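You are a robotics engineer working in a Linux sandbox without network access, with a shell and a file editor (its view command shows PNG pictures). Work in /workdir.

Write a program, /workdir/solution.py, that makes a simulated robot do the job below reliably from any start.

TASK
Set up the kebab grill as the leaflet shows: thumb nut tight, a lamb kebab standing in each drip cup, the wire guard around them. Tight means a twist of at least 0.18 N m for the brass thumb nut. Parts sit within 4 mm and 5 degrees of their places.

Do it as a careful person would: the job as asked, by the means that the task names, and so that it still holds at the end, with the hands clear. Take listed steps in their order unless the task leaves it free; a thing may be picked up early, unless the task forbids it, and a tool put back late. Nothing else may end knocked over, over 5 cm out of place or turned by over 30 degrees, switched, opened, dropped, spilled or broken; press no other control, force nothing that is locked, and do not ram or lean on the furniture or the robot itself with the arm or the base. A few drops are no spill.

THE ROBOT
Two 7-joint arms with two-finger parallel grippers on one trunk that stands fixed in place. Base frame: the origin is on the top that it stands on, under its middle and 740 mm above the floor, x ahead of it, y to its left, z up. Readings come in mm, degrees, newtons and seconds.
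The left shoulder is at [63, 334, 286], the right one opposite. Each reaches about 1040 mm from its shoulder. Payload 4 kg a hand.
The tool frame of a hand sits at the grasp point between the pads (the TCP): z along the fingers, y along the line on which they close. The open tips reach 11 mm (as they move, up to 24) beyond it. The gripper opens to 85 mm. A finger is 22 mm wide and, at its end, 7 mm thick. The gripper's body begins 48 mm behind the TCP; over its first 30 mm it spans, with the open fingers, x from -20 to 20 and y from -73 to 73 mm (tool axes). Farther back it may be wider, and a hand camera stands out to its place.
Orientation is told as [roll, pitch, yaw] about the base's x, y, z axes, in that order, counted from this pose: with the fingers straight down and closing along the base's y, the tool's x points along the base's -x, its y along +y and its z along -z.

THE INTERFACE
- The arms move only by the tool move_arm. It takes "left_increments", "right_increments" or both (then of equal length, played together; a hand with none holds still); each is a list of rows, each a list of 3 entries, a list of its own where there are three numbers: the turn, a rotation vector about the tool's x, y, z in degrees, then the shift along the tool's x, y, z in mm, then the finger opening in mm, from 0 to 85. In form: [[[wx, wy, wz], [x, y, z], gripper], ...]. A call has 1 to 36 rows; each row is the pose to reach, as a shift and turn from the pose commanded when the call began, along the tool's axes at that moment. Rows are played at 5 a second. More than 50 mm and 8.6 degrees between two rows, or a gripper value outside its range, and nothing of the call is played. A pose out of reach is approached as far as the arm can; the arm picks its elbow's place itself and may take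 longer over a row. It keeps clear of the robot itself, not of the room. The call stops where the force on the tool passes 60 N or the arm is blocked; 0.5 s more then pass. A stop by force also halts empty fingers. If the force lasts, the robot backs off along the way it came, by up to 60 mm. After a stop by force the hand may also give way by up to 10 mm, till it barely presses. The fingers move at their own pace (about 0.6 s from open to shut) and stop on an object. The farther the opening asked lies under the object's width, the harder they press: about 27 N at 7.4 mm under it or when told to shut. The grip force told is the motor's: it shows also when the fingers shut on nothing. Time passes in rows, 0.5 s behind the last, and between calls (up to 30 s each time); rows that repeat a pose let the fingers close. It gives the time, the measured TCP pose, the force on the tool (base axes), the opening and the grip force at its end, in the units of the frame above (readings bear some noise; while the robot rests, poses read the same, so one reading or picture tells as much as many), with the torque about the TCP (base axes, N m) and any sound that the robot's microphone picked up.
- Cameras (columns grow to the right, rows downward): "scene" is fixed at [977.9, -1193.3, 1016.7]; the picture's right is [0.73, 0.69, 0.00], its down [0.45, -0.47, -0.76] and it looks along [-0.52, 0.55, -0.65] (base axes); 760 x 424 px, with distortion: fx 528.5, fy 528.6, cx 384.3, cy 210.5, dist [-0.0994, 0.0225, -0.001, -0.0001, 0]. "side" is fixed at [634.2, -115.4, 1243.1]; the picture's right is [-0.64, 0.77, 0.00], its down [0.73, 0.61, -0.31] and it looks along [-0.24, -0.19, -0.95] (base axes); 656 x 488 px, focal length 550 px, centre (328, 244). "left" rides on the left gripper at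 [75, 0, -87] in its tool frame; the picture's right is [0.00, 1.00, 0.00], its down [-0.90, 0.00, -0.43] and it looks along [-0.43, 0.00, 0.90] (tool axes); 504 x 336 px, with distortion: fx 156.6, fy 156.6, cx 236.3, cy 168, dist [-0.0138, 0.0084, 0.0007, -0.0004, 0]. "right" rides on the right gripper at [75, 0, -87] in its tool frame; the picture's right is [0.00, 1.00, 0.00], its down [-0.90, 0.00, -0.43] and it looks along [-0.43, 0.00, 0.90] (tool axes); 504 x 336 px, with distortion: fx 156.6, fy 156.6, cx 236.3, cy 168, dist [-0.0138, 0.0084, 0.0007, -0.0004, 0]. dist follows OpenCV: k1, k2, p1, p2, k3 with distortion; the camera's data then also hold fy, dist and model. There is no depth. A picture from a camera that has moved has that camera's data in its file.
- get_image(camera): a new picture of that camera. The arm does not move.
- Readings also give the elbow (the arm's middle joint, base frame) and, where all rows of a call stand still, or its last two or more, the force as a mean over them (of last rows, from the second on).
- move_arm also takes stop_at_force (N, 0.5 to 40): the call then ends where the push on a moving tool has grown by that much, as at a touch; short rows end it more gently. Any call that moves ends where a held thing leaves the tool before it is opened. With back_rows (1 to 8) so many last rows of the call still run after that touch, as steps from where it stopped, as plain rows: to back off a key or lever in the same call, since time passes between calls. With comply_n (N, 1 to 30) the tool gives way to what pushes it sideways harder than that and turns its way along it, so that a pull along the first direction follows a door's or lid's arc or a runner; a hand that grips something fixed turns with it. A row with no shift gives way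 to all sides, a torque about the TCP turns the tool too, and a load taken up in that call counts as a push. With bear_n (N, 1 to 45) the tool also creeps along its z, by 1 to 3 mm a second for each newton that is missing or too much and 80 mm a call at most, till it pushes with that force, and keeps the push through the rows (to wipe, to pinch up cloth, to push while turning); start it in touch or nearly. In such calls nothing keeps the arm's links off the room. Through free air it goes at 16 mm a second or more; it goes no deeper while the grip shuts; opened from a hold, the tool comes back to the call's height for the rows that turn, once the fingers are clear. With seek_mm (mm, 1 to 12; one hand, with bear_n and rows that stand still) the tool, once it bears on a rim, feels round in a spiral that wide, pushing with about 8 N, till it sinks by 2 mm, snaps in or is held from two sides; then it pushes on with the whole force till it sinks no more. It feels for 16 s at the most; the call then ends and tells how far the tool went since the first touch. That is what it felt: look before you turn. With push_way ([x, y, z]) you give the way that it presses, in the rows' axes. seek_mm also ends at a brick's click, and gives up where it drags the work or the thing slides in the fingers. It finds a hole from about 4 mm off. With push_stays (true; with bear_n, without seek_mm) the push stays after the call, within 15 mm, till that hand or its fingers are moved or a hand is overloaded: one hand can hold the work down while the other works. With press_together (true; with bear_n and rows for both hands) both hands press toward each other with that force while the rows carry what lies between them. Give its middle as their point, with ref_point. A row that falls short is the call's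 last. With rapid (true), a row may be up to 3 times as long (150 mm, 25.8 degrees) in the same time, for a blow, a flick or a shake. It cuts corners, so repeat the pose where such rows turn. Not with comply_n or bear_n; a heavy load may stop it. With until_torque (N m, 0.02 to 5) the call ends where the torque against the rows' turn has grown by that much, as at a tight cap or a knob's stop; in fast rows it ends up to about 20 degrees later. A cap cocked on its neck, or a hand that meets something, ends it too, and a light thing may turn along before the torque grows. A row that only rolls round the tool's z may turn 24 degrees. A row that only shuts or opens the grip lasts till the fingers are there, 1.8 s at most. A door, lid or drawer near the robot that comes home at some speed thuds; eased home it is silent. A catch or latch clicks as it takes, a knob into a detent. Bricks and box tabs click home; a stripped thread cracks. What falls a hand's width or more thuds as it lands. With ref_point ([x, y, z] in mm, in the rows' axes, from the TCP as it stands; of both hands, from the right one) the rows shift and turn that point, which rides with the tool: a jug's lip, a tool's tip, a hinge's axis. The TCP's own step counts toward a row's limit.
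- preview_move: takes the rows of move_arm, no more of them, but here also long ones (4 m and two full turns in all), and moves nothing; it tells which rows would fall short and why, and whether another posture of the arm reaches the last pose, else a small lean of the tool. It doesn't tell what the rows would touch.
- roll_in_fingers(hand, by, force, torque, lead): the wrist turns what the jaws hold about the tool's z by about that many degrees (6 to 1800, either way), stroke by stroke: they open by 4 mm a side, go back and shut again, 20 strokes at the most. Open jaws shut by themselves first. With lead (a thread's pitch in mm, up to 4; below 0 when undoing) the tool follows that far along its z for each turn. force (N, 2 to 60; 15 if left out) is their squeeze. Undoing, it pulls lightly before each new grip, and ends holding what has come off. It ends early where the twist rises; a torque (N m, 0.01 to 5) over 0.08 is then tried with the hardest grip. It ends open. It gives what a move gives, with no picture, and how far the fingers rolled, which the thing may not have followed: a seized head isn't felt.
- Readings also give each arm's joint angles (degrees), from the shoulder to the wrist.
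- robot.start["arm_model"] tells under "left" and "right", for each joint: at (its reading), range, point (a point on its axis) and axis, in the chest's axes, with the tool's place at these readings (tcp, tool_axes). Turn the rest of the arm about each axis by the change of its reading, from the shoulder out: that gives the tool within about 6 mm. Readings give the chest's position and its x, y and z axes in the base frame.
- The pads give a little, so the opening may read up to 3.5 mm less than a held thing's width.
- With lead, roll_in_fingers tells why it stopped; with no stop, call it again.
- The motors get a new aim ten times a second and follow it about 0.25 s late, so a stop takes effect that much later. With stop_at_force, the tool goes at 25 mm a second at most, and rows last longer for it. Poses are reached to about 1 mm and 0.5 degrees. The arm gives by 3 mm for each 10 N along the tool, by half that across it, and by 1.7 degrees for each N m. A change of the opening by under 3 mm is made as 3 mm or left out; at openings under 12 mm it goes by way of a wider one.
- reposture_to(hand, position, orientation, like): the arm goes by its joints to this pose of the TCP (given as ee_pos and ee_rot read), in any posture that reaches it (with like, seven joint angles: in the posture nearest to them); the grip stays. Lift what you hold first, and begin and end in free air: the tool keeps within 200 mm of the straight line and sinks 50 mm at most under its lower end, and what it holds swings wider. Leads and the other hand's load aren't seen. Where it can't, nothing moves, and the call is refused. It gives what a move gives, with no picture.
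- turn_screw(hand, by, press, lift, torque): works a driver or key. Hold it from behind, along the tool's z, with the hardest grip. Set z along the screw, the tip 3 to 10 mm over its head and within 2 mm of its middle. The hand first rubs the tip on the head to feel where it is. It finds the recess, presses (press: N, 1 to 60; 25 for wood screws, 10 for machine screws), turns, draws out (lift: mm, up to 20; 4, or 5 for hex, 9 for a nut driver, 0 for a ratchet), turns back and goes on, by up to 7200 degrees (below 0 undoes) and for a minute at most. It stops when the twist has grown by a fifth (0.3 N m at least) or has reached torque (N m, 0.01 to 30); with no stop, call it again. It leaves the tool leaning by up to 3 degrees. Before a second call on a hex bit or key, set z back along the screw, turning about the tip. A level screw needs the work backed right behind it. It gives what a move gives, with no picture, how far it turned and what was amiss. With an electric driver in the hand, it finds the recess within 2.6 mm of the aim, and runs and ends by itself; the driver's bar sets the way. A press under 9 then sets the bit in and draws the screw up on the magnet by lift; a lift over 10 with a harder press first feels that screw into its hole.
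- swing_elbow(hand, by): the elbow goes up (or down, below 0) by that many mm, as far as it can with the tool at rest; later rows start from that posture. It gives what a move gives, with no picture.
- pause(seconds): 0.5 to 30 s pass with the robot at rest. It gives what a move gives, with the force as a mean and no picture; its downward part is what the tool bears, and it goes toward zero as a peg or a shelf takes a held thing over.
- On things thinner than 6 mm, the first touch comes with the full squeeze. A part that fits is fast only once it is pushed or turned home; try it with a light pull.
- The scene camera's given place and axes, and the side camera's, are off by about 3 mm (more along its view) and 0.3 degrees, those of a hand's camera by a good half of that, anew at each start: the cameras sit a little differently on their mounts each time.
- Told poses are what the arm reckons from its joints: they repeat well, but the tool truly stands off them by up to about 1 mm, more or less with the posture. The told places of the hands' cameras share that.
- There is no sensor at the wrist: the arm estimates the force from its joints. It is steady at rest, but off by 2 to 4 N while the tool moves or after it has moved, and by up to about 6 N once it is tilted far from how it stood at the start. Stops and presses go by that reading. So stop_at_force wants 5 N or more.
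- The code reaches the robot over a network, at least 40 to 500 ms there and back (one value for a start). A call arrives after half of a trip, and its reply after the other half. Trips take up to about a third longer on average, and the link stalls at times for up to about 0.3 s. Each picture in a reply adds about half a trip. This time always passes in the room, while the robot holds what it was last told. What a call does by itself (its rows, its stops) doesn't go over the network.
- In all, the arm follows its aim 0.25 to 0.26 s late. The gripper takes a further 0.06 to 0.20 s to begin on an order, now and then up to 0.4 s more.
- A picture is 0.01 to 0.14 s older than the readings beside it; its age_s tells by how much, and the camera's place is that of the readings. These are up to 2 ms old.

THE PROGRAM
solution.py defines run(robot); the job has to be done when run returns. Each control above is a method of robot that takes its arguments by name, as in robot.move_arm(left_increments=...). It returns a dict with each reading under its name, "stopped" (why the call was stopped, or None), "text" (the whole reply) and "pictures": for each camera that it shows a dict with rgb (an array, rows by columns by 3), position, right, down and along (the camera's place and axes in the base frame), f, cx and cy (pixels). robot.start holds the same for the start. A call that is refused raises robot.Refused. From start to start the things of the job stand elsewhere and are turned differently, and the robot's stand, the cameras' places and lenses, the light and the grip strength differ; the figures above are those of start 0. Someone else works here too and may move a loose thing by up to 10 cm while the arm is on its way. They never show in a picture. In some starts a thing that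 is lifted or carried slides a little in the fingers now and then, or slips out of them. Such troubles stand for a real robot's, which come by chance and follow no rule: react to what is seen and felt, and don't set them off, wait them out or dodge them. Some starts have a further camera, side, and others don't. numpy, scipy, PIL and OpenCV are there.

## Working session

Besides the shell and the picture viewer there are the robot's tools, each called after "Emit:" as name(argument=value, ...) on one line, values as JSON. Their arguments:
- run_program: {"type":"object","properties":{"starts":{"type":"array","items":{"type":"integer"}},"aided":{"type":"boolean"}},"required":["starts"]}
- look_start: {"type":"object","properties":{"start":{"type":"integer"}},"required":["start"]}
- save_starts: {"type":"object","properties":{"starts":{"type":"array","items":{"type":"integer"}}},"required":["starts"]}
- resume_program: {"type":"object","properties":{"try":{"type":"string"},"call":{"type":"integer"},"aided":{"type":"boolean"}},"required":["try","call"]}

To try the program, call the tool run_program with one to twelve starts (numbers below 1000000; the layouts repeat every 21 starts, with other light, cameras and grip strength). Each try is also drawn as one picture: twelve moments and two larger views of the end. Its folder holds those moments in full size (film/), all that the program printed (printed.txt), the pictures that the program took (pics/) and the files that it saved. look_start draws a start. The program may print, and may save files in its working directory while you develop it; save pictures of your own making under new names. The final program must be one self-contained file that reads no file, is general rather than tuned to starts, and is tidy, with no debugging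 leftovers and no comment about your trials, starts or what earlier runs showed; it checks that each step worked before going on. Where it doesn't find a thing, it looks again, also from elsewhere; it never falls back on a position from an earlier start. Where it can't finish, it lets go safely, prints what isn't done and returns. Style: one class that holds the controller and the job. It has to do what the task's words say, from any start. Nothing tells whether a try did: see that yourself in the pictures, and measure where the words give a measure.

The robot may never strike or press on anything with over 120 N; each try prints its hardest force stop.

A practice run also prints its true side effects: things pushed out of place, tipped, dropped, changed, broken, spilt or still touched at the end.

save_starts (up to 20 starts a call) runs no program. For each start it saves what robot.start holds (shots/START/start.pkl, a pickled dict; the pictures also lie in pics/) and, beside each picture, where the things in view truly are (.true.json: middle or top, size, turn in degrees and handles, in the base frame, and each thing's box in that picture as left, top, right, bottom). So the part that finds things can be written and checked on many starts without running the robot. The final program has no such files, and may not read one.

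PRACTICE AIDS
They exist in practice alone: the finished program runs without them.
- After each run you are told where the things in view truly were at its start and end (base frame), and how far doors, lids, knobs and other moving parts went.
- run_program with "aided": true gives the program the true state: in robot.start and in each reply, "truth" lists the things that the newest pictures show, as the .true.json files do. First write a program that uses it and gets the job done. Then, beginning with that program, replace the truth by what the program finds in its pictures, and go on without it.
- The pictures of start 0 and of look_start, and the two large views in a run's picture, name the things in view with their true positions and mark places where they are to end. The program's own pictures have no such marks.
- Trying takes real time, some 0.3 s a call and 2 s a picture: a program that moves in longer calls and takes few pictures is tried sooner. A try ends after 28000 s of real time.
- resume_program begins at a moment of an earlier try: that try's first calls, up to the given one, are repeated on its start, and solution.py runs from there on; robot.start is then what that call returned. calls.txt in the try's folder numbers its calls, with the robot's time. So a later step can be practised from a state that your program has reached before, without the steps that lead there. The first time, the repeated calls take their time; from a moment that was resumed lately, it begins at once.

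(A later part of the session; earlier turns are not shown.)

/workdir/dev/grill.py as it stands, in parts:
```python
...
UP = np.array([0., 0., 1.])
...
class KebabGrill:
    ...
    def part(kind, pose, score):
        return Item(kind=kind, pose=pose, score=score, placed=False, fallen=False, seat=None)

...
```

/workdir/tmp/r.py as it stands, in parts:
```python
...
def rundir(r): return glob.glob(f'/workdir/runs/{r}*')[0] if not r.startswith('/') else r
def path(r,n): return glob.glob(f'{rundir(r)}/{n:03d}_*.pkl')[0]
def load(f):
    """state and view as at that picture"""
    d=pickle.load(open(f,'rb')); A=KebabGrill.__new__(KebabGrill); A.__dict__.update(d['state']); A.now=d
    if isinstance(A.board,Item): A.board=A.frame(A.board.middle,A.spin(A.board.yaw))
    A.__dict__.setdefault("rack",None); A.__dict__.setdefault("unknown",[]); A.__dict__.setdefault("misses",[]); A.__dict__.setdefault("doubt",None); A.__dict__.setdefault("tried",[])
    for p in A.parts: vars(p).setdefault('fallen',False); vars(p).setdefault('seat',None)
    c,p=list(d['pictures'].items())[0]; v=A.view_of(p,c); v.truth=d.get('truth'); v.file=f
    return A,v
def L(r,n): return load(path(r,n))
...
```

```bash
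cd /workdir; for s in 0 3 8 9 18; do echo "=== $s"; grep -E '!!|-- |RELAY|ODD|END' runs/036_start$s/log.txt | grep -vE 'no way|-- unload' | cut -c1-165 | sed 's/RuntimeError//; s/ raised//; s/stopped in row//'; done
```

```text
=== 0
[807|43] lower height 27.2 op 13.3 F [-0.5, 0.6, 0.7] stop  7 (left hand) !! HIGH
[826|43] lower height 25.7 op 13.3 F [0.1, 0.1, 0.4] stop  5 (left hand): !! HIGH
[833|44] lower height 25.7 op 13.3 F [-1.0, 0.5, -0.3] stop  9 (left hand !! HIGH
[852|44] lower height 24.0 op 13.3 F [-0.6, 0.8, 2.0] stop  6 (left hand) !! HIGH
[880|45] seated 79 kebab[ 183.1 -280.    58. ]/0 [-0.2  0.3  0. ] [7.] !! NOT SEATED
[880|45] !! bring ('the kebab does not sit as it should')
[955|54] -- search [ 183.3 -280.5  148. ] 90 fallen [] missing ['kebab']
[1016|56] !! bring ('the kebab does not go into its place')
[1046|57] -- set_down 96 kebab[236.2 -26.5  28.2]/0
[1073|63] -- search [235.7 -25.9 118.2] 105 fallen ['kebab[199.5 -56.8  48.7]/93'] missing ['kebab']
[1114|70] -- search [ 244.  -250.4    0. ] 113 fallen ['kebab[199.5 -56.8  48.7]/93', 'kebab[ 131.  -331.3   19. ]/93'] missing []
[1114|81] == choose kebab[ 131.  -331.3   19. ]/93 RELAY kebab[ 340.  -620.    27.4]/90 right score 1.8 lean 18>18 ODD w12
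[1156|82] -- set_down 115 kebab[ 340.7 -622.4   27.4]/90
[1196|88] -- search [ 340.7 -532.4   26.6] 123 fallen ['kebab[199.5 -56.8  48.7]/93', 'kebab[ 338.4 -622.8   23. ]/91'] missing []
[1196|89] == choose kebab[ 338.4 -622.8   23. ]/91 seat 3 left score 12.2 lean 46>45 ODD w12
[1285|110] !! bring ('there is no clear way for the kebab')
[1314|111] -- set_down 131 kebab[299.  -34.3  34.3]/3
[1362|119] -- search [299.9 -30.1 124.2] 140 fallen ['kebab[199.5 -56.8  48.7]/93', 'kebab[299.5 -19.5  38.6]/101'] missing []
[1362|129] == choose kebab[299.5 -19.5  38.6]/101 RELAY kebab[ 290.  -620.    25.3]/90 right score -5.8 lean 31>10 ODD w27
[1412|130] -- set_down 142 kebab[ 289.4 -621.7   23.8]/90
[1467|137] -- search [ 289.4 -531.7   23.7] 153 fallen ['kebab[199.5 -56.8  48.7]/93', 'kebab[ 288.7 -621.4   23.1]/91'] missing []
[1467|137] == choose kebab[ 288.7 -621.4   23.1]/91 seat 2 left score 8.7 lean 31>60 ODD w12
[1505|139] lower height 22.6 op 13.3 F [0.1, -0.9, -1.2] stop  11 (left han !! HIGH
[1524|139] lower height 20.6 op 13.3 F [-0.3, -0.8, -1.0] stop  6 (left han !! HIGH
[1576|156] !! bring ('there is no clear way for the kebab')
[1605|156] -- set_down 162 kebab[358.4 -30.6  34.6]/2
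[1614|158] -- search [357.8 -33.1 124.5] 166 fallen ['kebab[199.5 -56.8  48.7]/93'] missing ['kebab']
[1650|171] !! take ('the fingers did not get hold of the kebab')
[1674|174] -- search [327.2 -89.3 100. ] 174 fallen ['kebab[199.5 -56.8  48.7]/93'] missing ['kebab']
[1734|184] -- search [ 244.  -249.7    0. ] 186 fallen ['kebab[199.5 -56.8  48.7]/93'] missing ['kebab']
[1791|198] == choose kebab[199.5 -56.8  48.7]/93 seat 0 left score -1.4 lean 48>45 ODD w12
[1813|199] !! take ('the fingers did not get hold of the kebab')
[1837|201] seated 202 kebab[ 229.7 -183.3   58. ]/1 [0. 0. 0.] [-9.] !! NOT SEATED
[1837|201] -- gone kebab[ 229.7 -183.3   58. ]/1 [15. 11. 24.]
[1870|206] -- search [288.6 -55.6  44.7] 207 fallen ['kebab[192.7 -58.1  50.7]/94'] missing ['kebab']
[1929|219] seated 215 kebab[ 229.4 -183.7   56.4]/0 [ 2.2 -0.  -1.6] [-6.] !! NOT SEATED
[1929|219] !! bring ('the kebab does not sit as it should')
[1956|225] -- search [ 229.5 -183.7  146.4] 224 fallen ['kebab[192.7 -58.1  50.7]/94', 'kebab[ 176.  -163.6   11. ]/90'] missing ['kebab']
[2017|236] -- search [ 243.  -250.8    0. ] 237 fallen ['kebab[192.7 -58.1  50.7]/94', 'kebab[ 176.  -163.6   11. ]/90'] missing ['kebab']
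[2017|247] == choose kebab[ 176.  -163.6   11. ]/90 RELAY kebab[ 200.  -430.    32.5]/90 left score -8.4 lean 16>25 ODD w27
[2054|255] !! set_down ('there is no clear way for the kebab')
[2070|255] -- set_down 239 kebab[ 175.8 -162.3   11.1]/90
[2100|262] END ring:0 tube:0 cap:0 nut:0 cup:0 kebab:5 guard:1
=== 3
[677|33] !! take ('the cup slipped out')
[730|52] -- search [ 222.9 -349.6   61.4] 58 fallen ['cup[ 221.4 -346.7    1.9]/4'] missing []
[768|53] lower height 3.6 op 12.6 F [0.9, 1.9, 0.7] stop  10 (left hand) !! HIGH
[1186|68] lower height 23.8 op 13.3 F [1.7, 4.5, -1.0] stop  9 (left hand) !! HIGH
[1205|68] lower height 20.7 op 13.3 F [0.4, 0.9, -2.6] stop  5 (left hand) !! HIGH
[1216|68] lower height 19.4 op 13.3 F [1.1, 0.5, 0.1] stop  12 (left hand) !! HIGH
[1235|68] lower height 17.8 op 13.3 F [0.9, -0.2, 0.7] stop  4 (left hand) !! HIGH
[1245|69] lower height 17.6 op 13.3 F [1.2, 0.2, 1.5] stop  12 (left hand) !! HIGH
[1264|69] lower height 17.0 op 13.3 F [0.8, 1.8, 0.3] stop  4 (left hand): !! HIGH
[1265|69] !! bring ('the kebab does not go into its place')
[1295|69] -- set_down 114 kebab[211.8 323.2  28.7]/0
[1370|78] -- search [211.9 322.7 118.7] 125 fallen [] missing ['kebab']
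[1521|93] -- search [ 225.7 -150.5    0. ] 149 fallen [] missing ['kebab']
[1626|107] -- search [226.4 449.5   0. ] 170 fallen [] missing ['kebab']
[1696|115] -- search [226.1 149.7   0. ] 182 fallen [] missing ['kebab']
[1782|141] -- search [ 223.8 -450.7    0. ] 195 fallen ['kebab[  -1.8 -578.1   32.6]/84'] missing []
[1782|141] == choose kebab[  -1.8 -578.1   32.6]/84 seat 5 right score 8.6 lean 70>23 ODD w12
[1797|142] !! examine ('the kebab is not where it was seen')
[1889|155] -- search [  87.  -579.1   41.7] 213 fallen ['kebab[   7.7 -577.3   35.7]/28'] missing []
[1889|155] == choose kebab[   7.7 -577.3   35.7]/28 seat 5 right score 15.2 lean 2>30 ODD w12
[1907|156] !! take ('the fingers did not get hold of the kebab')
[2000|171] -- search [  43.9 -576.5  115.1] 231 fallen [] missing ['kebab']
[2052|175] -- search [193.8 149.3   0. ] 238 fallen [] missing ['kebab']
[2066|177] -- search [225. 749.   0.] 242 fallen [] missing ['kebab']
[2104|184] END ring:0 tube:0 cap:0 nut:0 cup:0 kebab:1 guard:1
=== 8
[254|26] lower height 20.8 op 49.2 F [-1.1, 0.9, 0.3] stop  9 (right hand !! HIGH
[524|29] !! examine ('the cup is not where it was seen')
[554|44] -- search [ 406.8 -757.4   17. ] 50 fallen ['cup[ 406.8 -756.5    2.8]/4'] missing []
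[630|46] lower height 5.3 op 13.6 F [-2.1, 1.2, 0.2] stop  9 (right hand !! HIGH
[1071|61] lower height 17.6 op 12.8 F [-1.3, -0.7, -0.3] stop  12 (right h !! HIGH
[1090|62] lower height 15.6 op 12.8 F [-1.8, -0.6, -1.8] stop  4 (right ha !! HIGH
[1098|62] lower height 15.8 op 12.8 F [-1.5, 0.4, -0.2] stop  14 (right ha !! HIGH
[1116|62] lower height 14.1 op 12.8 F [-1.4, -0.3, -0.8] stop  4 (right ha !! HIGH
[1128|62] lower height 14.3 op 12.8 F [-2.5, -0.9, -0.7] stop  16 (right h !! HIGH
[1146|62] lower height 12.6 op 12.8 F [-2.1, 0.4, -2.3] stop  3 (right han !! HIGH
[1147|62] !! bring ('the kebab does not go into its place')
[1179|63] -- set_down 108 kebab[359.7 -83.4  24. ]/1
[1202|65] -- search [360.3 -84.6 113.9] 114 fallen [] missing []
[1262|67] seated 122 kebab[ 290.3 -247.2   57.6]/0 [ 0.7 -0.7 -0.4] [-16.] !! NOT SEATED
[1262|67] !! bring ('the kebab does not sit as it should')
[1275|68] -- search [ 290.4 -247.1  147.6] 126 fallen [] missing []
[1286|70] -- gone kebab[ 154.1 -193.3   10. ]/0 [ 9.  3. 13.]
[1306|75] -- search [ 244.9 -299.7    0. ] 134 fallen ['kebab[ 345.3 -295.7   37.2]/100'] missing []
[1306|75] == choose kebab[ 345.3 -295.7   37.2]/100 seat 1 left score 2.3 lean 40>60 ODD w12
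[1346|76] lower height 24.8 op 13.2 F [-0.2, -1.3, 3.7] stop  12 (left han !! HIGH
[1365|76] lower height 23.6 op 13.2 F [1.3, -1.0, 4.6] stop  6 (left hand) !! HIGH
[1400|77] seated 142 kebab[ 290.2 -246.4   57.1]/0 [-0.4 -0.7 -0.9] [6.] !! NOT SEATED
[1400|77] !! bring ('the kebab does not sit as it should')
[1422|80] -- search [ 289.8 -246.6  147.1] 148 fallen [] missing []
[1482|81] seated 156 kebab[ 290.1 -246.7   54.6]/0 [ 1.2  0.1 -3.4] [1.] !! NOT SEATED
[1482|81] !! bring ('the kebab does not sit as it should')
[1513|84] seated 164 cup[ 287.3 -246.9   48. ]/0 [-0.7 -0.8  0. ] [25.] !! NOT SEATED
[1513|84] -- gone cup[ 287.3 -246.9   48. ]/0 [11. 16. 23. 12.]
[1555|105] -- search [ 290.2 -247.5  144.6] 170 fallen ['kebab[ 295.8 -239.9   54.8]/93'] missing ['cup']
[1573|106] -- gone kebab[ 155.1 -193.1   10. ]/0 [2. 3. 9.]
[1635|126] -- search [ 245.4 -299.2    0. ] 184 fallen ['kebab[ 295.8 -239.9   54.8]/93', 'kebab[ 318.3 -309.    74.3]/113'] missing ['cup']
[1695|142] -- search [ 275.5 -599.1    0. ] 195 fallen ['kebab[ 295.8 -239.9   54.8]/93', 'kebab[ 318.3 -309.    74.3]/113'] missing ['cup']
[1737|152] -- search [275.    0.4   0. ] 205 fallen ['kebab[ 295.8 -239.9   54.8]/93', 'kebab[ 318.3 -309.    74.3]/113'] missing ['cup']
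[1817|170] -- search [ 275.4 -299.4    0. ] 215 fallen ['kebab[ 295.8 -239.9   54.8]/93', 'kebab[ 318.3 -309.    74.3]/113'] missing ['cup']
[1860|185] -- search [ 275.1 -899.5    0. ] 222 fallen ['kebab[ 295.8 -239.9   54.8]/93', 'kebab[ 318.3 -309.    74.3]/113'] missing ['cup']
[1893|189] -- search [275.1 300.5   0. ] 226 fallen ['kebab[ 295.8 -239.9   54.8]/93', 'kebab[ 318.3 -309.    74.3]/113'] missing ['cup']
[1922|194] -- search [   5.5 -598.7    0. ] 232 fallen ['kebab[ 295.8 -239.9   54.8]/93', 'kebab[ 318.3 -309.    74.3]/113'] missing ['cup']
[1980|207] -- search [4.9 0.4 0. ] 242 fallen ['kebab[ 295.8 -239.9   54.8]/93', 'kebab[ 318.3 -309.    74.3]/113'] missing ['cup']
[2015|217] -- search [   4.9 -299.6    0. ] 248 fallen ['kebab[ 295.8 -239.9   54.8]/93', 'kebab[ 318.3 -309.    74.3]/113'] missing ['cup']
[2067|234] -- search [   6.2 -898.7    0. ] 261 fallen ['kebab[ 295.8 -239.9   54.8]/93', 'kebab[ 318.3 -309.    74.3]/113', 'cup[   43.9 -1027.     28.2]/112'] miss
[2067|237] == choose cup[   43.9 -1027.     28.2]/112 RELAY cup[ 226.9 -678.7   17.8]/35 right score 9.8 lean 22>55 ODD w46
[2074|237] !! examine ('the cup is not where it was seen')
[2100|249] END ring:0 tube:0 cap:0 nut:0 cup:1 kebab:3 guard:1
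=== 9
[1019|43] seated 83 kebab[ 182.3 -279.4   58. ]/0 [0.4 0.8 0. ] [-23.] !! NOT SEATED
[1019|43] !! bring ('the kebab does not sit as it should')
[1055|48] -- search [ 182.1 -279.5  148. ] 90 fallen [] missing ['kebab']
[1139|50] !! bring ('the kebab does not go into its place')
[1173|51] -- set_down 96 kebab[358.5 -81.6  35. ]/2
[1217|53] -- search [357.6 -84.1 124.9] 104 fallen [] missing ['kebab']
[1307|65] -- search [ 243.3 -311.1    0. ] 118 fallen [] missing ['kebab']
[1491|70] seated 138 kebab[ 284.5 -363.7   57.6]/0 [ 0.3 -0.5 -0.4] [4.] !! NOT SEATED
[1491|70] !! bring ('the kebab does not sit as it should')
[1530|72] seated 146 kebab[ 181.4 -337.1   58. ]/3 [0. 0. 0.] [13.] !! NOT SEATED
[1530|72] -- gone kebab[ 181.4 -337.1   58. ]/3 [0. 3.]
[1540|74] seated 148 cup[ 180.4 -338.1   48. ]/0 [-0.3 -0.3 -0. ] [16.] !! NOT SEATED
[1540|74] -- gone cup[ 180.4 -338.1   48. ]/0 [13. -2.]
[1553|75] seated 150 cup[ 180.7 -278.9   48. ]/0 [-1.7  1.   0. ] [21.] !! NOT SEATED
[1553|75] -- gone cup[ 180.7 -278.9   48. ]/0 [ 3.  4. -2.]
[1695|102] -- search [ 284.8 -363.8  147.6] 169 fallen ['kebab[357.8 -85.1  31.3]/24'] missing ['cup', 'kebab']
[1733|104] seated 177 cup[ 283.  -363.5   48. ]/0 [-1.6  0.1  0. ] [21.] !! NOT SEATED
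[1733|104] -- gone cup[ 283.  -363.5   48. ]/0 [ 3. 10.  8. 10.]
[1790|121] -- search [ 273.8 -610.8    0. ] 186 fallen ['kebab[357.8 -85.1  31.3]/24', 'kebab[ 134.6 -301.9   12.5]/90'] missing ['cup']
[1810|129] -- search [274.1  -9.    0. ] 190 fallen ['kebab[357.8 -85.1  31.3]/24', 'kebab[ 134.6 -301.9   12.5]/90'] missing ['cup']
[1841|130] -- gone kebab[ 153.1 -381.2   10. ]/0 [-1.  3.  0.]
[1844|130] -- gone kebab[ 148.9 -410.8   10. ]/0 [-7.  7.]
[1936|148] -- search [ 274.3 -309.6    0. ] 205 fallen ['kebab[357.8 -85.1  31.3]/24', 'kebab[ 134.6 -301.9   12.5]/90', 'kebab[ 245.8 -373.    74.9]/94', 'cup[  38.
[1936|162] == choose cup[  38.8 -196.6   29.7]/139 RELAY cup[ 239.9 -521.6   18.6]/35 left score -1.5 lean 51>55 ODD w46
[1993|174] !! set_down ('there is no clear way for the cup')
[2015|174] -- set_down 207 cup[  37.7 -195.9   29.8]/139
[2101|190] END ring:0 tube:0 cap:0 nut:0 cup:3 kebab:5 guard:1
=== 18
[172|24] == choose tube[   2.2 -656.7   24.3]/91 RELAY tube[ 107.1 -560.     0. ]/0 right score 11.8 lean 19>75 ODD w46
[212|25] -- set_down 32 tube[ 105.7 -560.     0.8]/1
[965|47] !! bring ('there is no clear way for the kebab')
[977|47] -- set_down 80 kebab[237.2 -27.2   9.9]/0
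[989|49] -- search [237.2 -26.7  99.9] 85 fallen [] missing []
[1050|54] !! bring ('there is no clear way for the kebab')
[1080|54] -- set_down 94 kebab[359.3 -29.   34. ]/2
[1132|59] -- search [358.7 -32.4 124. ] 103 fallen ['kebab[355.8 -49.9  65.7]/110'] missing []
[1132|68] == choose kebab[355.8 -49.9  65.7]/110 RELAY kebab[ 307.1 -650.    25.3]/90 right score -4.5 lean 20>10 ODD w27
[1195|69] -- set_down 105 kebab[ 308.3 -648.4   21.6]/90
[1245|77] -- search [ 308.  -558.4   22. ] 113 fallen ['kebab[ 305.3 -648.9   24.7]/91'] missing []
[1245|77] == choose kebab[ 305.3 -648.9   24.7]/91 seat 2 left score 9.6 lean 39>53 ODD w12
[1323|83] !! bring ('there is no clear way for the kebab')
[1354|83] -- set_down 121 kebab[237.7 -37.2  33.6]/0
[1367|85] -- search [237.7 -37.7 123.6] 126 fallen [] missing ['kebab']
[1397|85] lower height 23.9 op 13.2 F [-0.1, 1.8, 1.2] stop  10 (left hand !! HIGH
[1416|86] lower height 22.1 op 13.2 F [0.3, 2.0, 1.3] stop  5 (left hand): !! HIGH
[1425|86] lower height 22.0 op 13.2 F [-0.2, 2.0, 1.2] stop  12 (left hand !! HIGH
[1444|86] lower height 19.5 op 13.2 F [0.6, 1.9, 1.8] stop  6 (left hand): !! HIGH
[1456|86] lower height 19.4 op 13.2 F [0.6, 0.8, 3.1] stop  12 (left hand) !! HIGH
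[1475|86] lower height 17.8 op 13.2 F [1.4, 1.2, 1.0] stop  6 (left hand): !! HIGH
[1477|86] !! bring ('the kebab does not go into its place')
[1505|86] -- set_down 132 kebab[321.7 -84.   29.1]/1
[1554|90] -- search [320.9 -84.2 119.1] 141 fallen [] missing ['kebab']
[1595|95] -- search [ 244.2 -240.     0. ] 148 fallen [] missing ['kebab']
[1618|97] !! bring ('there is no clear way for the kebab')
[1630|97] -- set_down 151 kebab[381.8 -74.8   9.9]/1
[1651|102] -- search [379.9 -75.9  99.8] 158 fallen [] missing ['kebab']
[1746|103] lower height 24.2 op 13.2 F [-0.6, 0.0, 2.5] stop  10 (left hand !! HIGH
[1766|103] lower height 22.1 op 13.2 F [0.1, -0.1, -1.0] stop  6 (left hand !! HIGH
[1775|104] lower height 21.9 op 13.2 F [0.0, 0.7, -1.0] stop  13 (left hand !! HIGH
[1817|105] seated 173 kebab[ 315.1 -245.2   53.3]/0 [ 1.7 -3.2 -4.7] [2.] !! NOT SEATED
[1817|105] !! bring ('the kebab does not sit as it should')
[1853|111] -- search [ 315.  -245.5  143.3] 182 fallen ['kebab[ 355.7 -208.2   11. ]/90'] missing ['kebab']
[1853|114] == choose kebab[ 355.7 -208.2   11. ]/90 RELAY kebab[ 217.1 -460.    23.5]/90 right score 13.2 lean 15>15 ODD w12
[1886|115] -- set_down 184 kebab[ 218.7 -457.7   22.1]/90
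[1959|123] -- search [ 308.7 -457.8   21.5] 197 fallen ['kebab[ 218.7 -457.6   22.9]/91', 'kebab[ 216.1 -294.3   78.7]/114'] missing ['kebab']
[1959|123] == choose kebab[ 218.7 -457.6   22.9]/91 seat 0 right score 6.7 lean 53>38 ODD w12
[2014|137] == choose kebab[ 216.1 -294.3   78.7]/114 RELAY kebab[ 193.5 -573.6   32.5]/90 right score -6.7 lean 40>36 ODD w27
[2063|137] -- set_down 204 kebab[ 192.7 -572.3   28.3]/89
[2101|143] END ring:0 tube:0 cap:0 nut:0 cup:0 kebab:2 guard:1
```

```bash
cd /workdir/tmp; cat > k6.py <<'E'
from r import *
import os
for s in sys.argv[1:]:
    r='036_start'+s; print('==',s); last=None
    log=open(rundir(r)+'/log.txt').read().split('\n')
    for f in sorted(glob.glob(rundir(r)+'/*_kebab.pkl')):
        if 'insert' not in f: continue
        A,v=load(f); part=A.load[v.camera]; n=int(os.path.basename(f)[:3])
        if last==n-1: last=n; continue
        last=n; out=''
        for m in (n-1,n):
            B,w=L(r,m)
            if B.load[w.camera] is None: out+=' '*30; continue
            P=w.tool@part.hold; c=P[:3,3]+90*P[:3,2]
            t=min((t for t in w.truth if t['name']=='lamb kebab'),key=lambda t:np.linalg.norm(t['centre']-c))
            h=w.tool[:3,0]*[1,1,0]; h/=np.linalg.norm(h); e=t['centre']-c
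            out+=' | fwd %5.1f side %4.1f up %4.1f'%(e@h,e@np.cross(UP,h),e[2]) if np.linalg.norm(e)<30 else ' |'+' '*28
        i=[k for k,l in enumerate(log) if f'hold {n} ' in l][0]
        res=[l.split('height')[1].split('op')[0] for l in log[i:i+4] if 'lower' in l][:1]
        print(n,'odd' if part.grip.odd else '   ','hole' if getattr(part,'hole',None) is not None else 'NONE',out,res)
E
python k6.py 0 3 8 9 18 4 1 12
```

```text
== 0
73     hole  | fwd  -1.1 side -0.3 up -0.2 | fwd  -2.8 side  0.2 up -2.8 [' 27.2 ']
94     hole  |                             |                             [' -9.1 ']
126 odd NONE                                | fwd   1.1 side -0.1 up -0.2 [' -0.8 ']
156 odd NONE                                | fwd -18.4 side  1.5 up  3.5 [' 22.6 ']
190     hole  | fwd   0.2 side  0.0 up -0.9 | fwd   0.4 side -0.5 up  0.4 [' -0.2 ']
211     hole  | fwd  10.6 side  0.7 up -0.8 | fwd  10.9 side  0.8 up  0.0 [' -1.6 ']
== 3
82     hole  | fwd  -0.2 side -0.2 up -0.8 | fwd  -0.8 side  0.3 up  0.3 [' 0.1 ']
88     hole  |                             |                             [' 0.1 ']
94     hole  | fwd  -0.2 side  0.4 up -0.0 | fwd  -0.3 side -0.5 up  0.1 [' 0.1 ']
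100     hole  | fwd  -0.7 side -1.2 up  0.2 | fwd  -0.9 side -0.6 up -0.1 [' -0.2 ']
106     hole  | fwd  -0.4 side -0.1 up -0.1 | fwd  -0.4 side -0.1 up -0.2 [' -0.1 ']
112     NONE  | fwd   0.7 side -0.7 up -0.6 | fwd   0.3 side -0.3 up  0.4 [' 23.8 ']
129     hole  | fwd  -0.9 side  0.2 up -0.3 | fwd  -0.3 side  0.3 up  0.1 [' -0.1 ']
== 8
82     hole  | fwd   0.5 side  1.0 up  0.1 | fwd   0.7 side  1.3 up -0.2 [' -0.0 ']
88     hole  | fwd   0.6 side  0.0 up -0.3 | fwd   0.5 side  0.2 up  0.0 [' -0.4 ']
94     hole  |                             |                             [' 0.3 ']
100     hole  | fwd   1.0 side  0.2 up -0.0 | fwd   0.5 side -0.6 up  0.6 [' -0.1 ']
106     hole  | fwd  -1.0 side  0.4 up -17.9 | fwd  -1.4 side  0.6 up -17.6 [' 17.6 ']
118     NONE  | fwd  -5.3 side -0.3 up -0.3 | fwd  -6.0 side -0.8 up  0.5 [' -0.4 ']
137 odd NONE                                | fwd   1.4 side  0.4 up -0.7 [' 24.8 ']
152     hole  | fwd  -0.8 side -1.2 up  0.1 | fwd  -0.7 side -1.4 up  0.1 [' -3.4 ']
== 9
73     hole  | fwd   1.0 side -0.2 up -0.8 | fwd   1.4 side  1.0 up -0.4 [' 0.2 ']
79     hole  |                             |                             [' 0.0 ']
94     hole  | fwd  -1.4 side -1.5 up -0.4 | fwd  -0.8 side -0.5 up -0.0 [' -7.7 ']
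122     hole  | fwd   0.3 side  0.9 up -0.8 | fwd   0.7 side  0.5 up -0.8 [' 0.0 ']
128     hole  | fwd   0.9 side  0.2 up -1.1 | fwd   1.4 side -0.2 up -0.1 [' 0.2 ']
134     hole  | fwd   5.9 side  0.5 up -0.5 | fwd   5.7 side  0.5 up -0.0 [' -0.4 ']
== 18
75     hole  | fwd  -1.0 side -0.5 up -0.0 | fwd  -1.6 side -0.5 up  0.1 [' 0.1 ']
89     hole  | fwd   2.0 side -0.7 up -0.3 | fwd   1.7 side -0.2 up  0.5 [' 0.1 ']
116 odd NONE                                | fwd  -0.4 side  0.7 up  0.1 [' 0.0 ']
130     NONE  | fwd   1.8 side  0.4 up -0.1 | fwd   2.0 side  0.6 up -0.2 [' 23.9 ']
162     hole  | fwd  -0.2 side  0.3 up -0.7 | fwd   0.3 side  0.5 up -0.2 [' 0.1 ']
168     hole  | fwd   3.5 side  1.4 up -1.0 | fwd   3.6 side  1.6 up -0.6 [' 24.2 ']
200 odd NONE                                | fwd   5.9 side -1.2 up -0.6 [' -4.2 ']
== 4
73     hole  | fwd   2.0 side  0.1 up -0.3 | fwd   1.7 side -0.3 up  0.2 [' -0.2 ']
79     hole  | fwd   2.1 side -0.6 up  0.4 | fwd   2.0 side -0.3 up -0.4 [' 24.2 ']
86     hole  | fwd   0.4 side  0.7 up -0.0 | fwd   0.6 side -0.1 up -0.6 [' -0.1 ']
92     hole  |                             |                             [' 0.0 ']
98     hole  | fwd   0.7 side  0.1 up  0.2 | fwd   0.4 side  0.5 up -0.0 [' -0.4 ']
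104     hole  | fwd  -0.7 side  0.8 up  0.5 | fwd   0.0 side  0.4 up -0.5 [' -0.1 ']
110     hole  | fwd  -0.7 side -1.5 up  0.1 | fwd  -0.3 side -1.2 up -0.0 [' -0.3 ']
== 1
82     hole  | fwd   1.0 side -0.7 up -0.2 | fwd   0.6 side -0.7 up  0.2 [' -0.1 ']
88     hole  | fwd  -0.7 side -0.9 up -0.5 | fwd  -0.2 side -0.2 up -2.4 [' 1.6 ']
94     hole  |                             |                             [' 0.1 ']
100     hole  | fwd  -1.0 side -1.3 up -0.5 | fwd  -0.9 side -0.5 up  0.2 [' -0.1 ']
106     hole  | fwd  -2.4 side -1.7 up  0.3 | fwd  -2.3 side -1.0 up  0.7 [' -0.5 ']
112     hole  | fwd  -1.5 side  0.1 up  0.3 | fwd  -1.8 side  0.4 up  0.9 [' -0.4 ']
118     hole  | fwd  -1.7 side -1.7 up  0.1 | fwd  -1.4 side  0.2 up  0.3 [' -0.3 ']
== 12
82     hole  | fwd   1.0 side -0.7 up -0.2 | fwd   0.6 side -0.7 up  0.2 [' -0.1 ']
88     hole  | fwd  -0.7 side -0.9 up -0.5 | fwd  -0.2 side -0.2 up -2.4 [' 1.6 ']
94     hole  |                             |                             [' 0.1 ']
100     hole  | fwd  -1.0 side -1.3 up -0.5 | fwd  -0.9 side -0.5 up  0.2 [' -0.1 ']
106     hole  | fwd  -2.4 side -1.7 up  0.3 | fwd  -2.3 side -1.0 up  0.7 [' -0.5 ']
112     hole  | fwd  -1.5 side  0.1 up  0.3 | fwd  -1.8 side  0.4 up  0.9 [' -0.4 ']
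118     hole  | fwd  -1.7 side -1.7 up  0.1 | fwd  -1.4 side  0.2 up  0.3 [' -0.3 ']
```

```bash
cd /workdir; wc -l dev/src/*.py; ls tmp | head -100; ls -d */ | head -50; nproc; free -g
```

```text
   105 dev/src/0_head.py
   362 dev/src/1_motion.py
   254 dev/src/2_plan.py
   113 dev/src/3_vision.py
   112 dev/src/4_find.py
   281 dev/src/5_parts.py
   123 dev/src/5_zfallen.py
   205 dev/src/6_scene.py
   342 dev/src/7_job.py
  1897 total
a.png
b.png
b.py
b1.py
b2.py
c.png
cases.py
data.py
e1.py
e2.py
e3.py
ed.py
exp.py
fits.pkl
g1.py
g2.py
g3.py
g4.py
g5.py
g6.py
g7.py
g8.py
g9.py
geo.py
k1.py
k2.py
k3.py
k4.py
k5.py
k6.py
mk.py
mont.py
mounts.pkl
n1.py
n2.py
n3.py
n4.py
n5.py
n6.py
n7.py
n8.py
n9.py
o1.txt
o2.txt
plan_new.txt
r.py
scenes0.png
scenes12.png
scenes18.png
scenes6.png
show.py
t1.py
t10.py
t11.py
t12.py
t13.py
t14.py
t15.py
t16.py
t17.py
t18.py
t19.py
t2.py
t20.py
t21.py
t22.py
t3.py
t30.py
t31.py
t32.py
t33.py
t34.py
t35.py
t36.py
t37.py
t38.py
t39.py
t4.py
t40.py
t5.py
t6.py
t7.py
t8.py
t9.py
v.py
dev/
pics/
runs/
shots/
start0/
tmp/
2
               total        used        free      shared  buff/cache   available
Mem:               3           0           2           0           1           3
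Swap:              0           0           0
```

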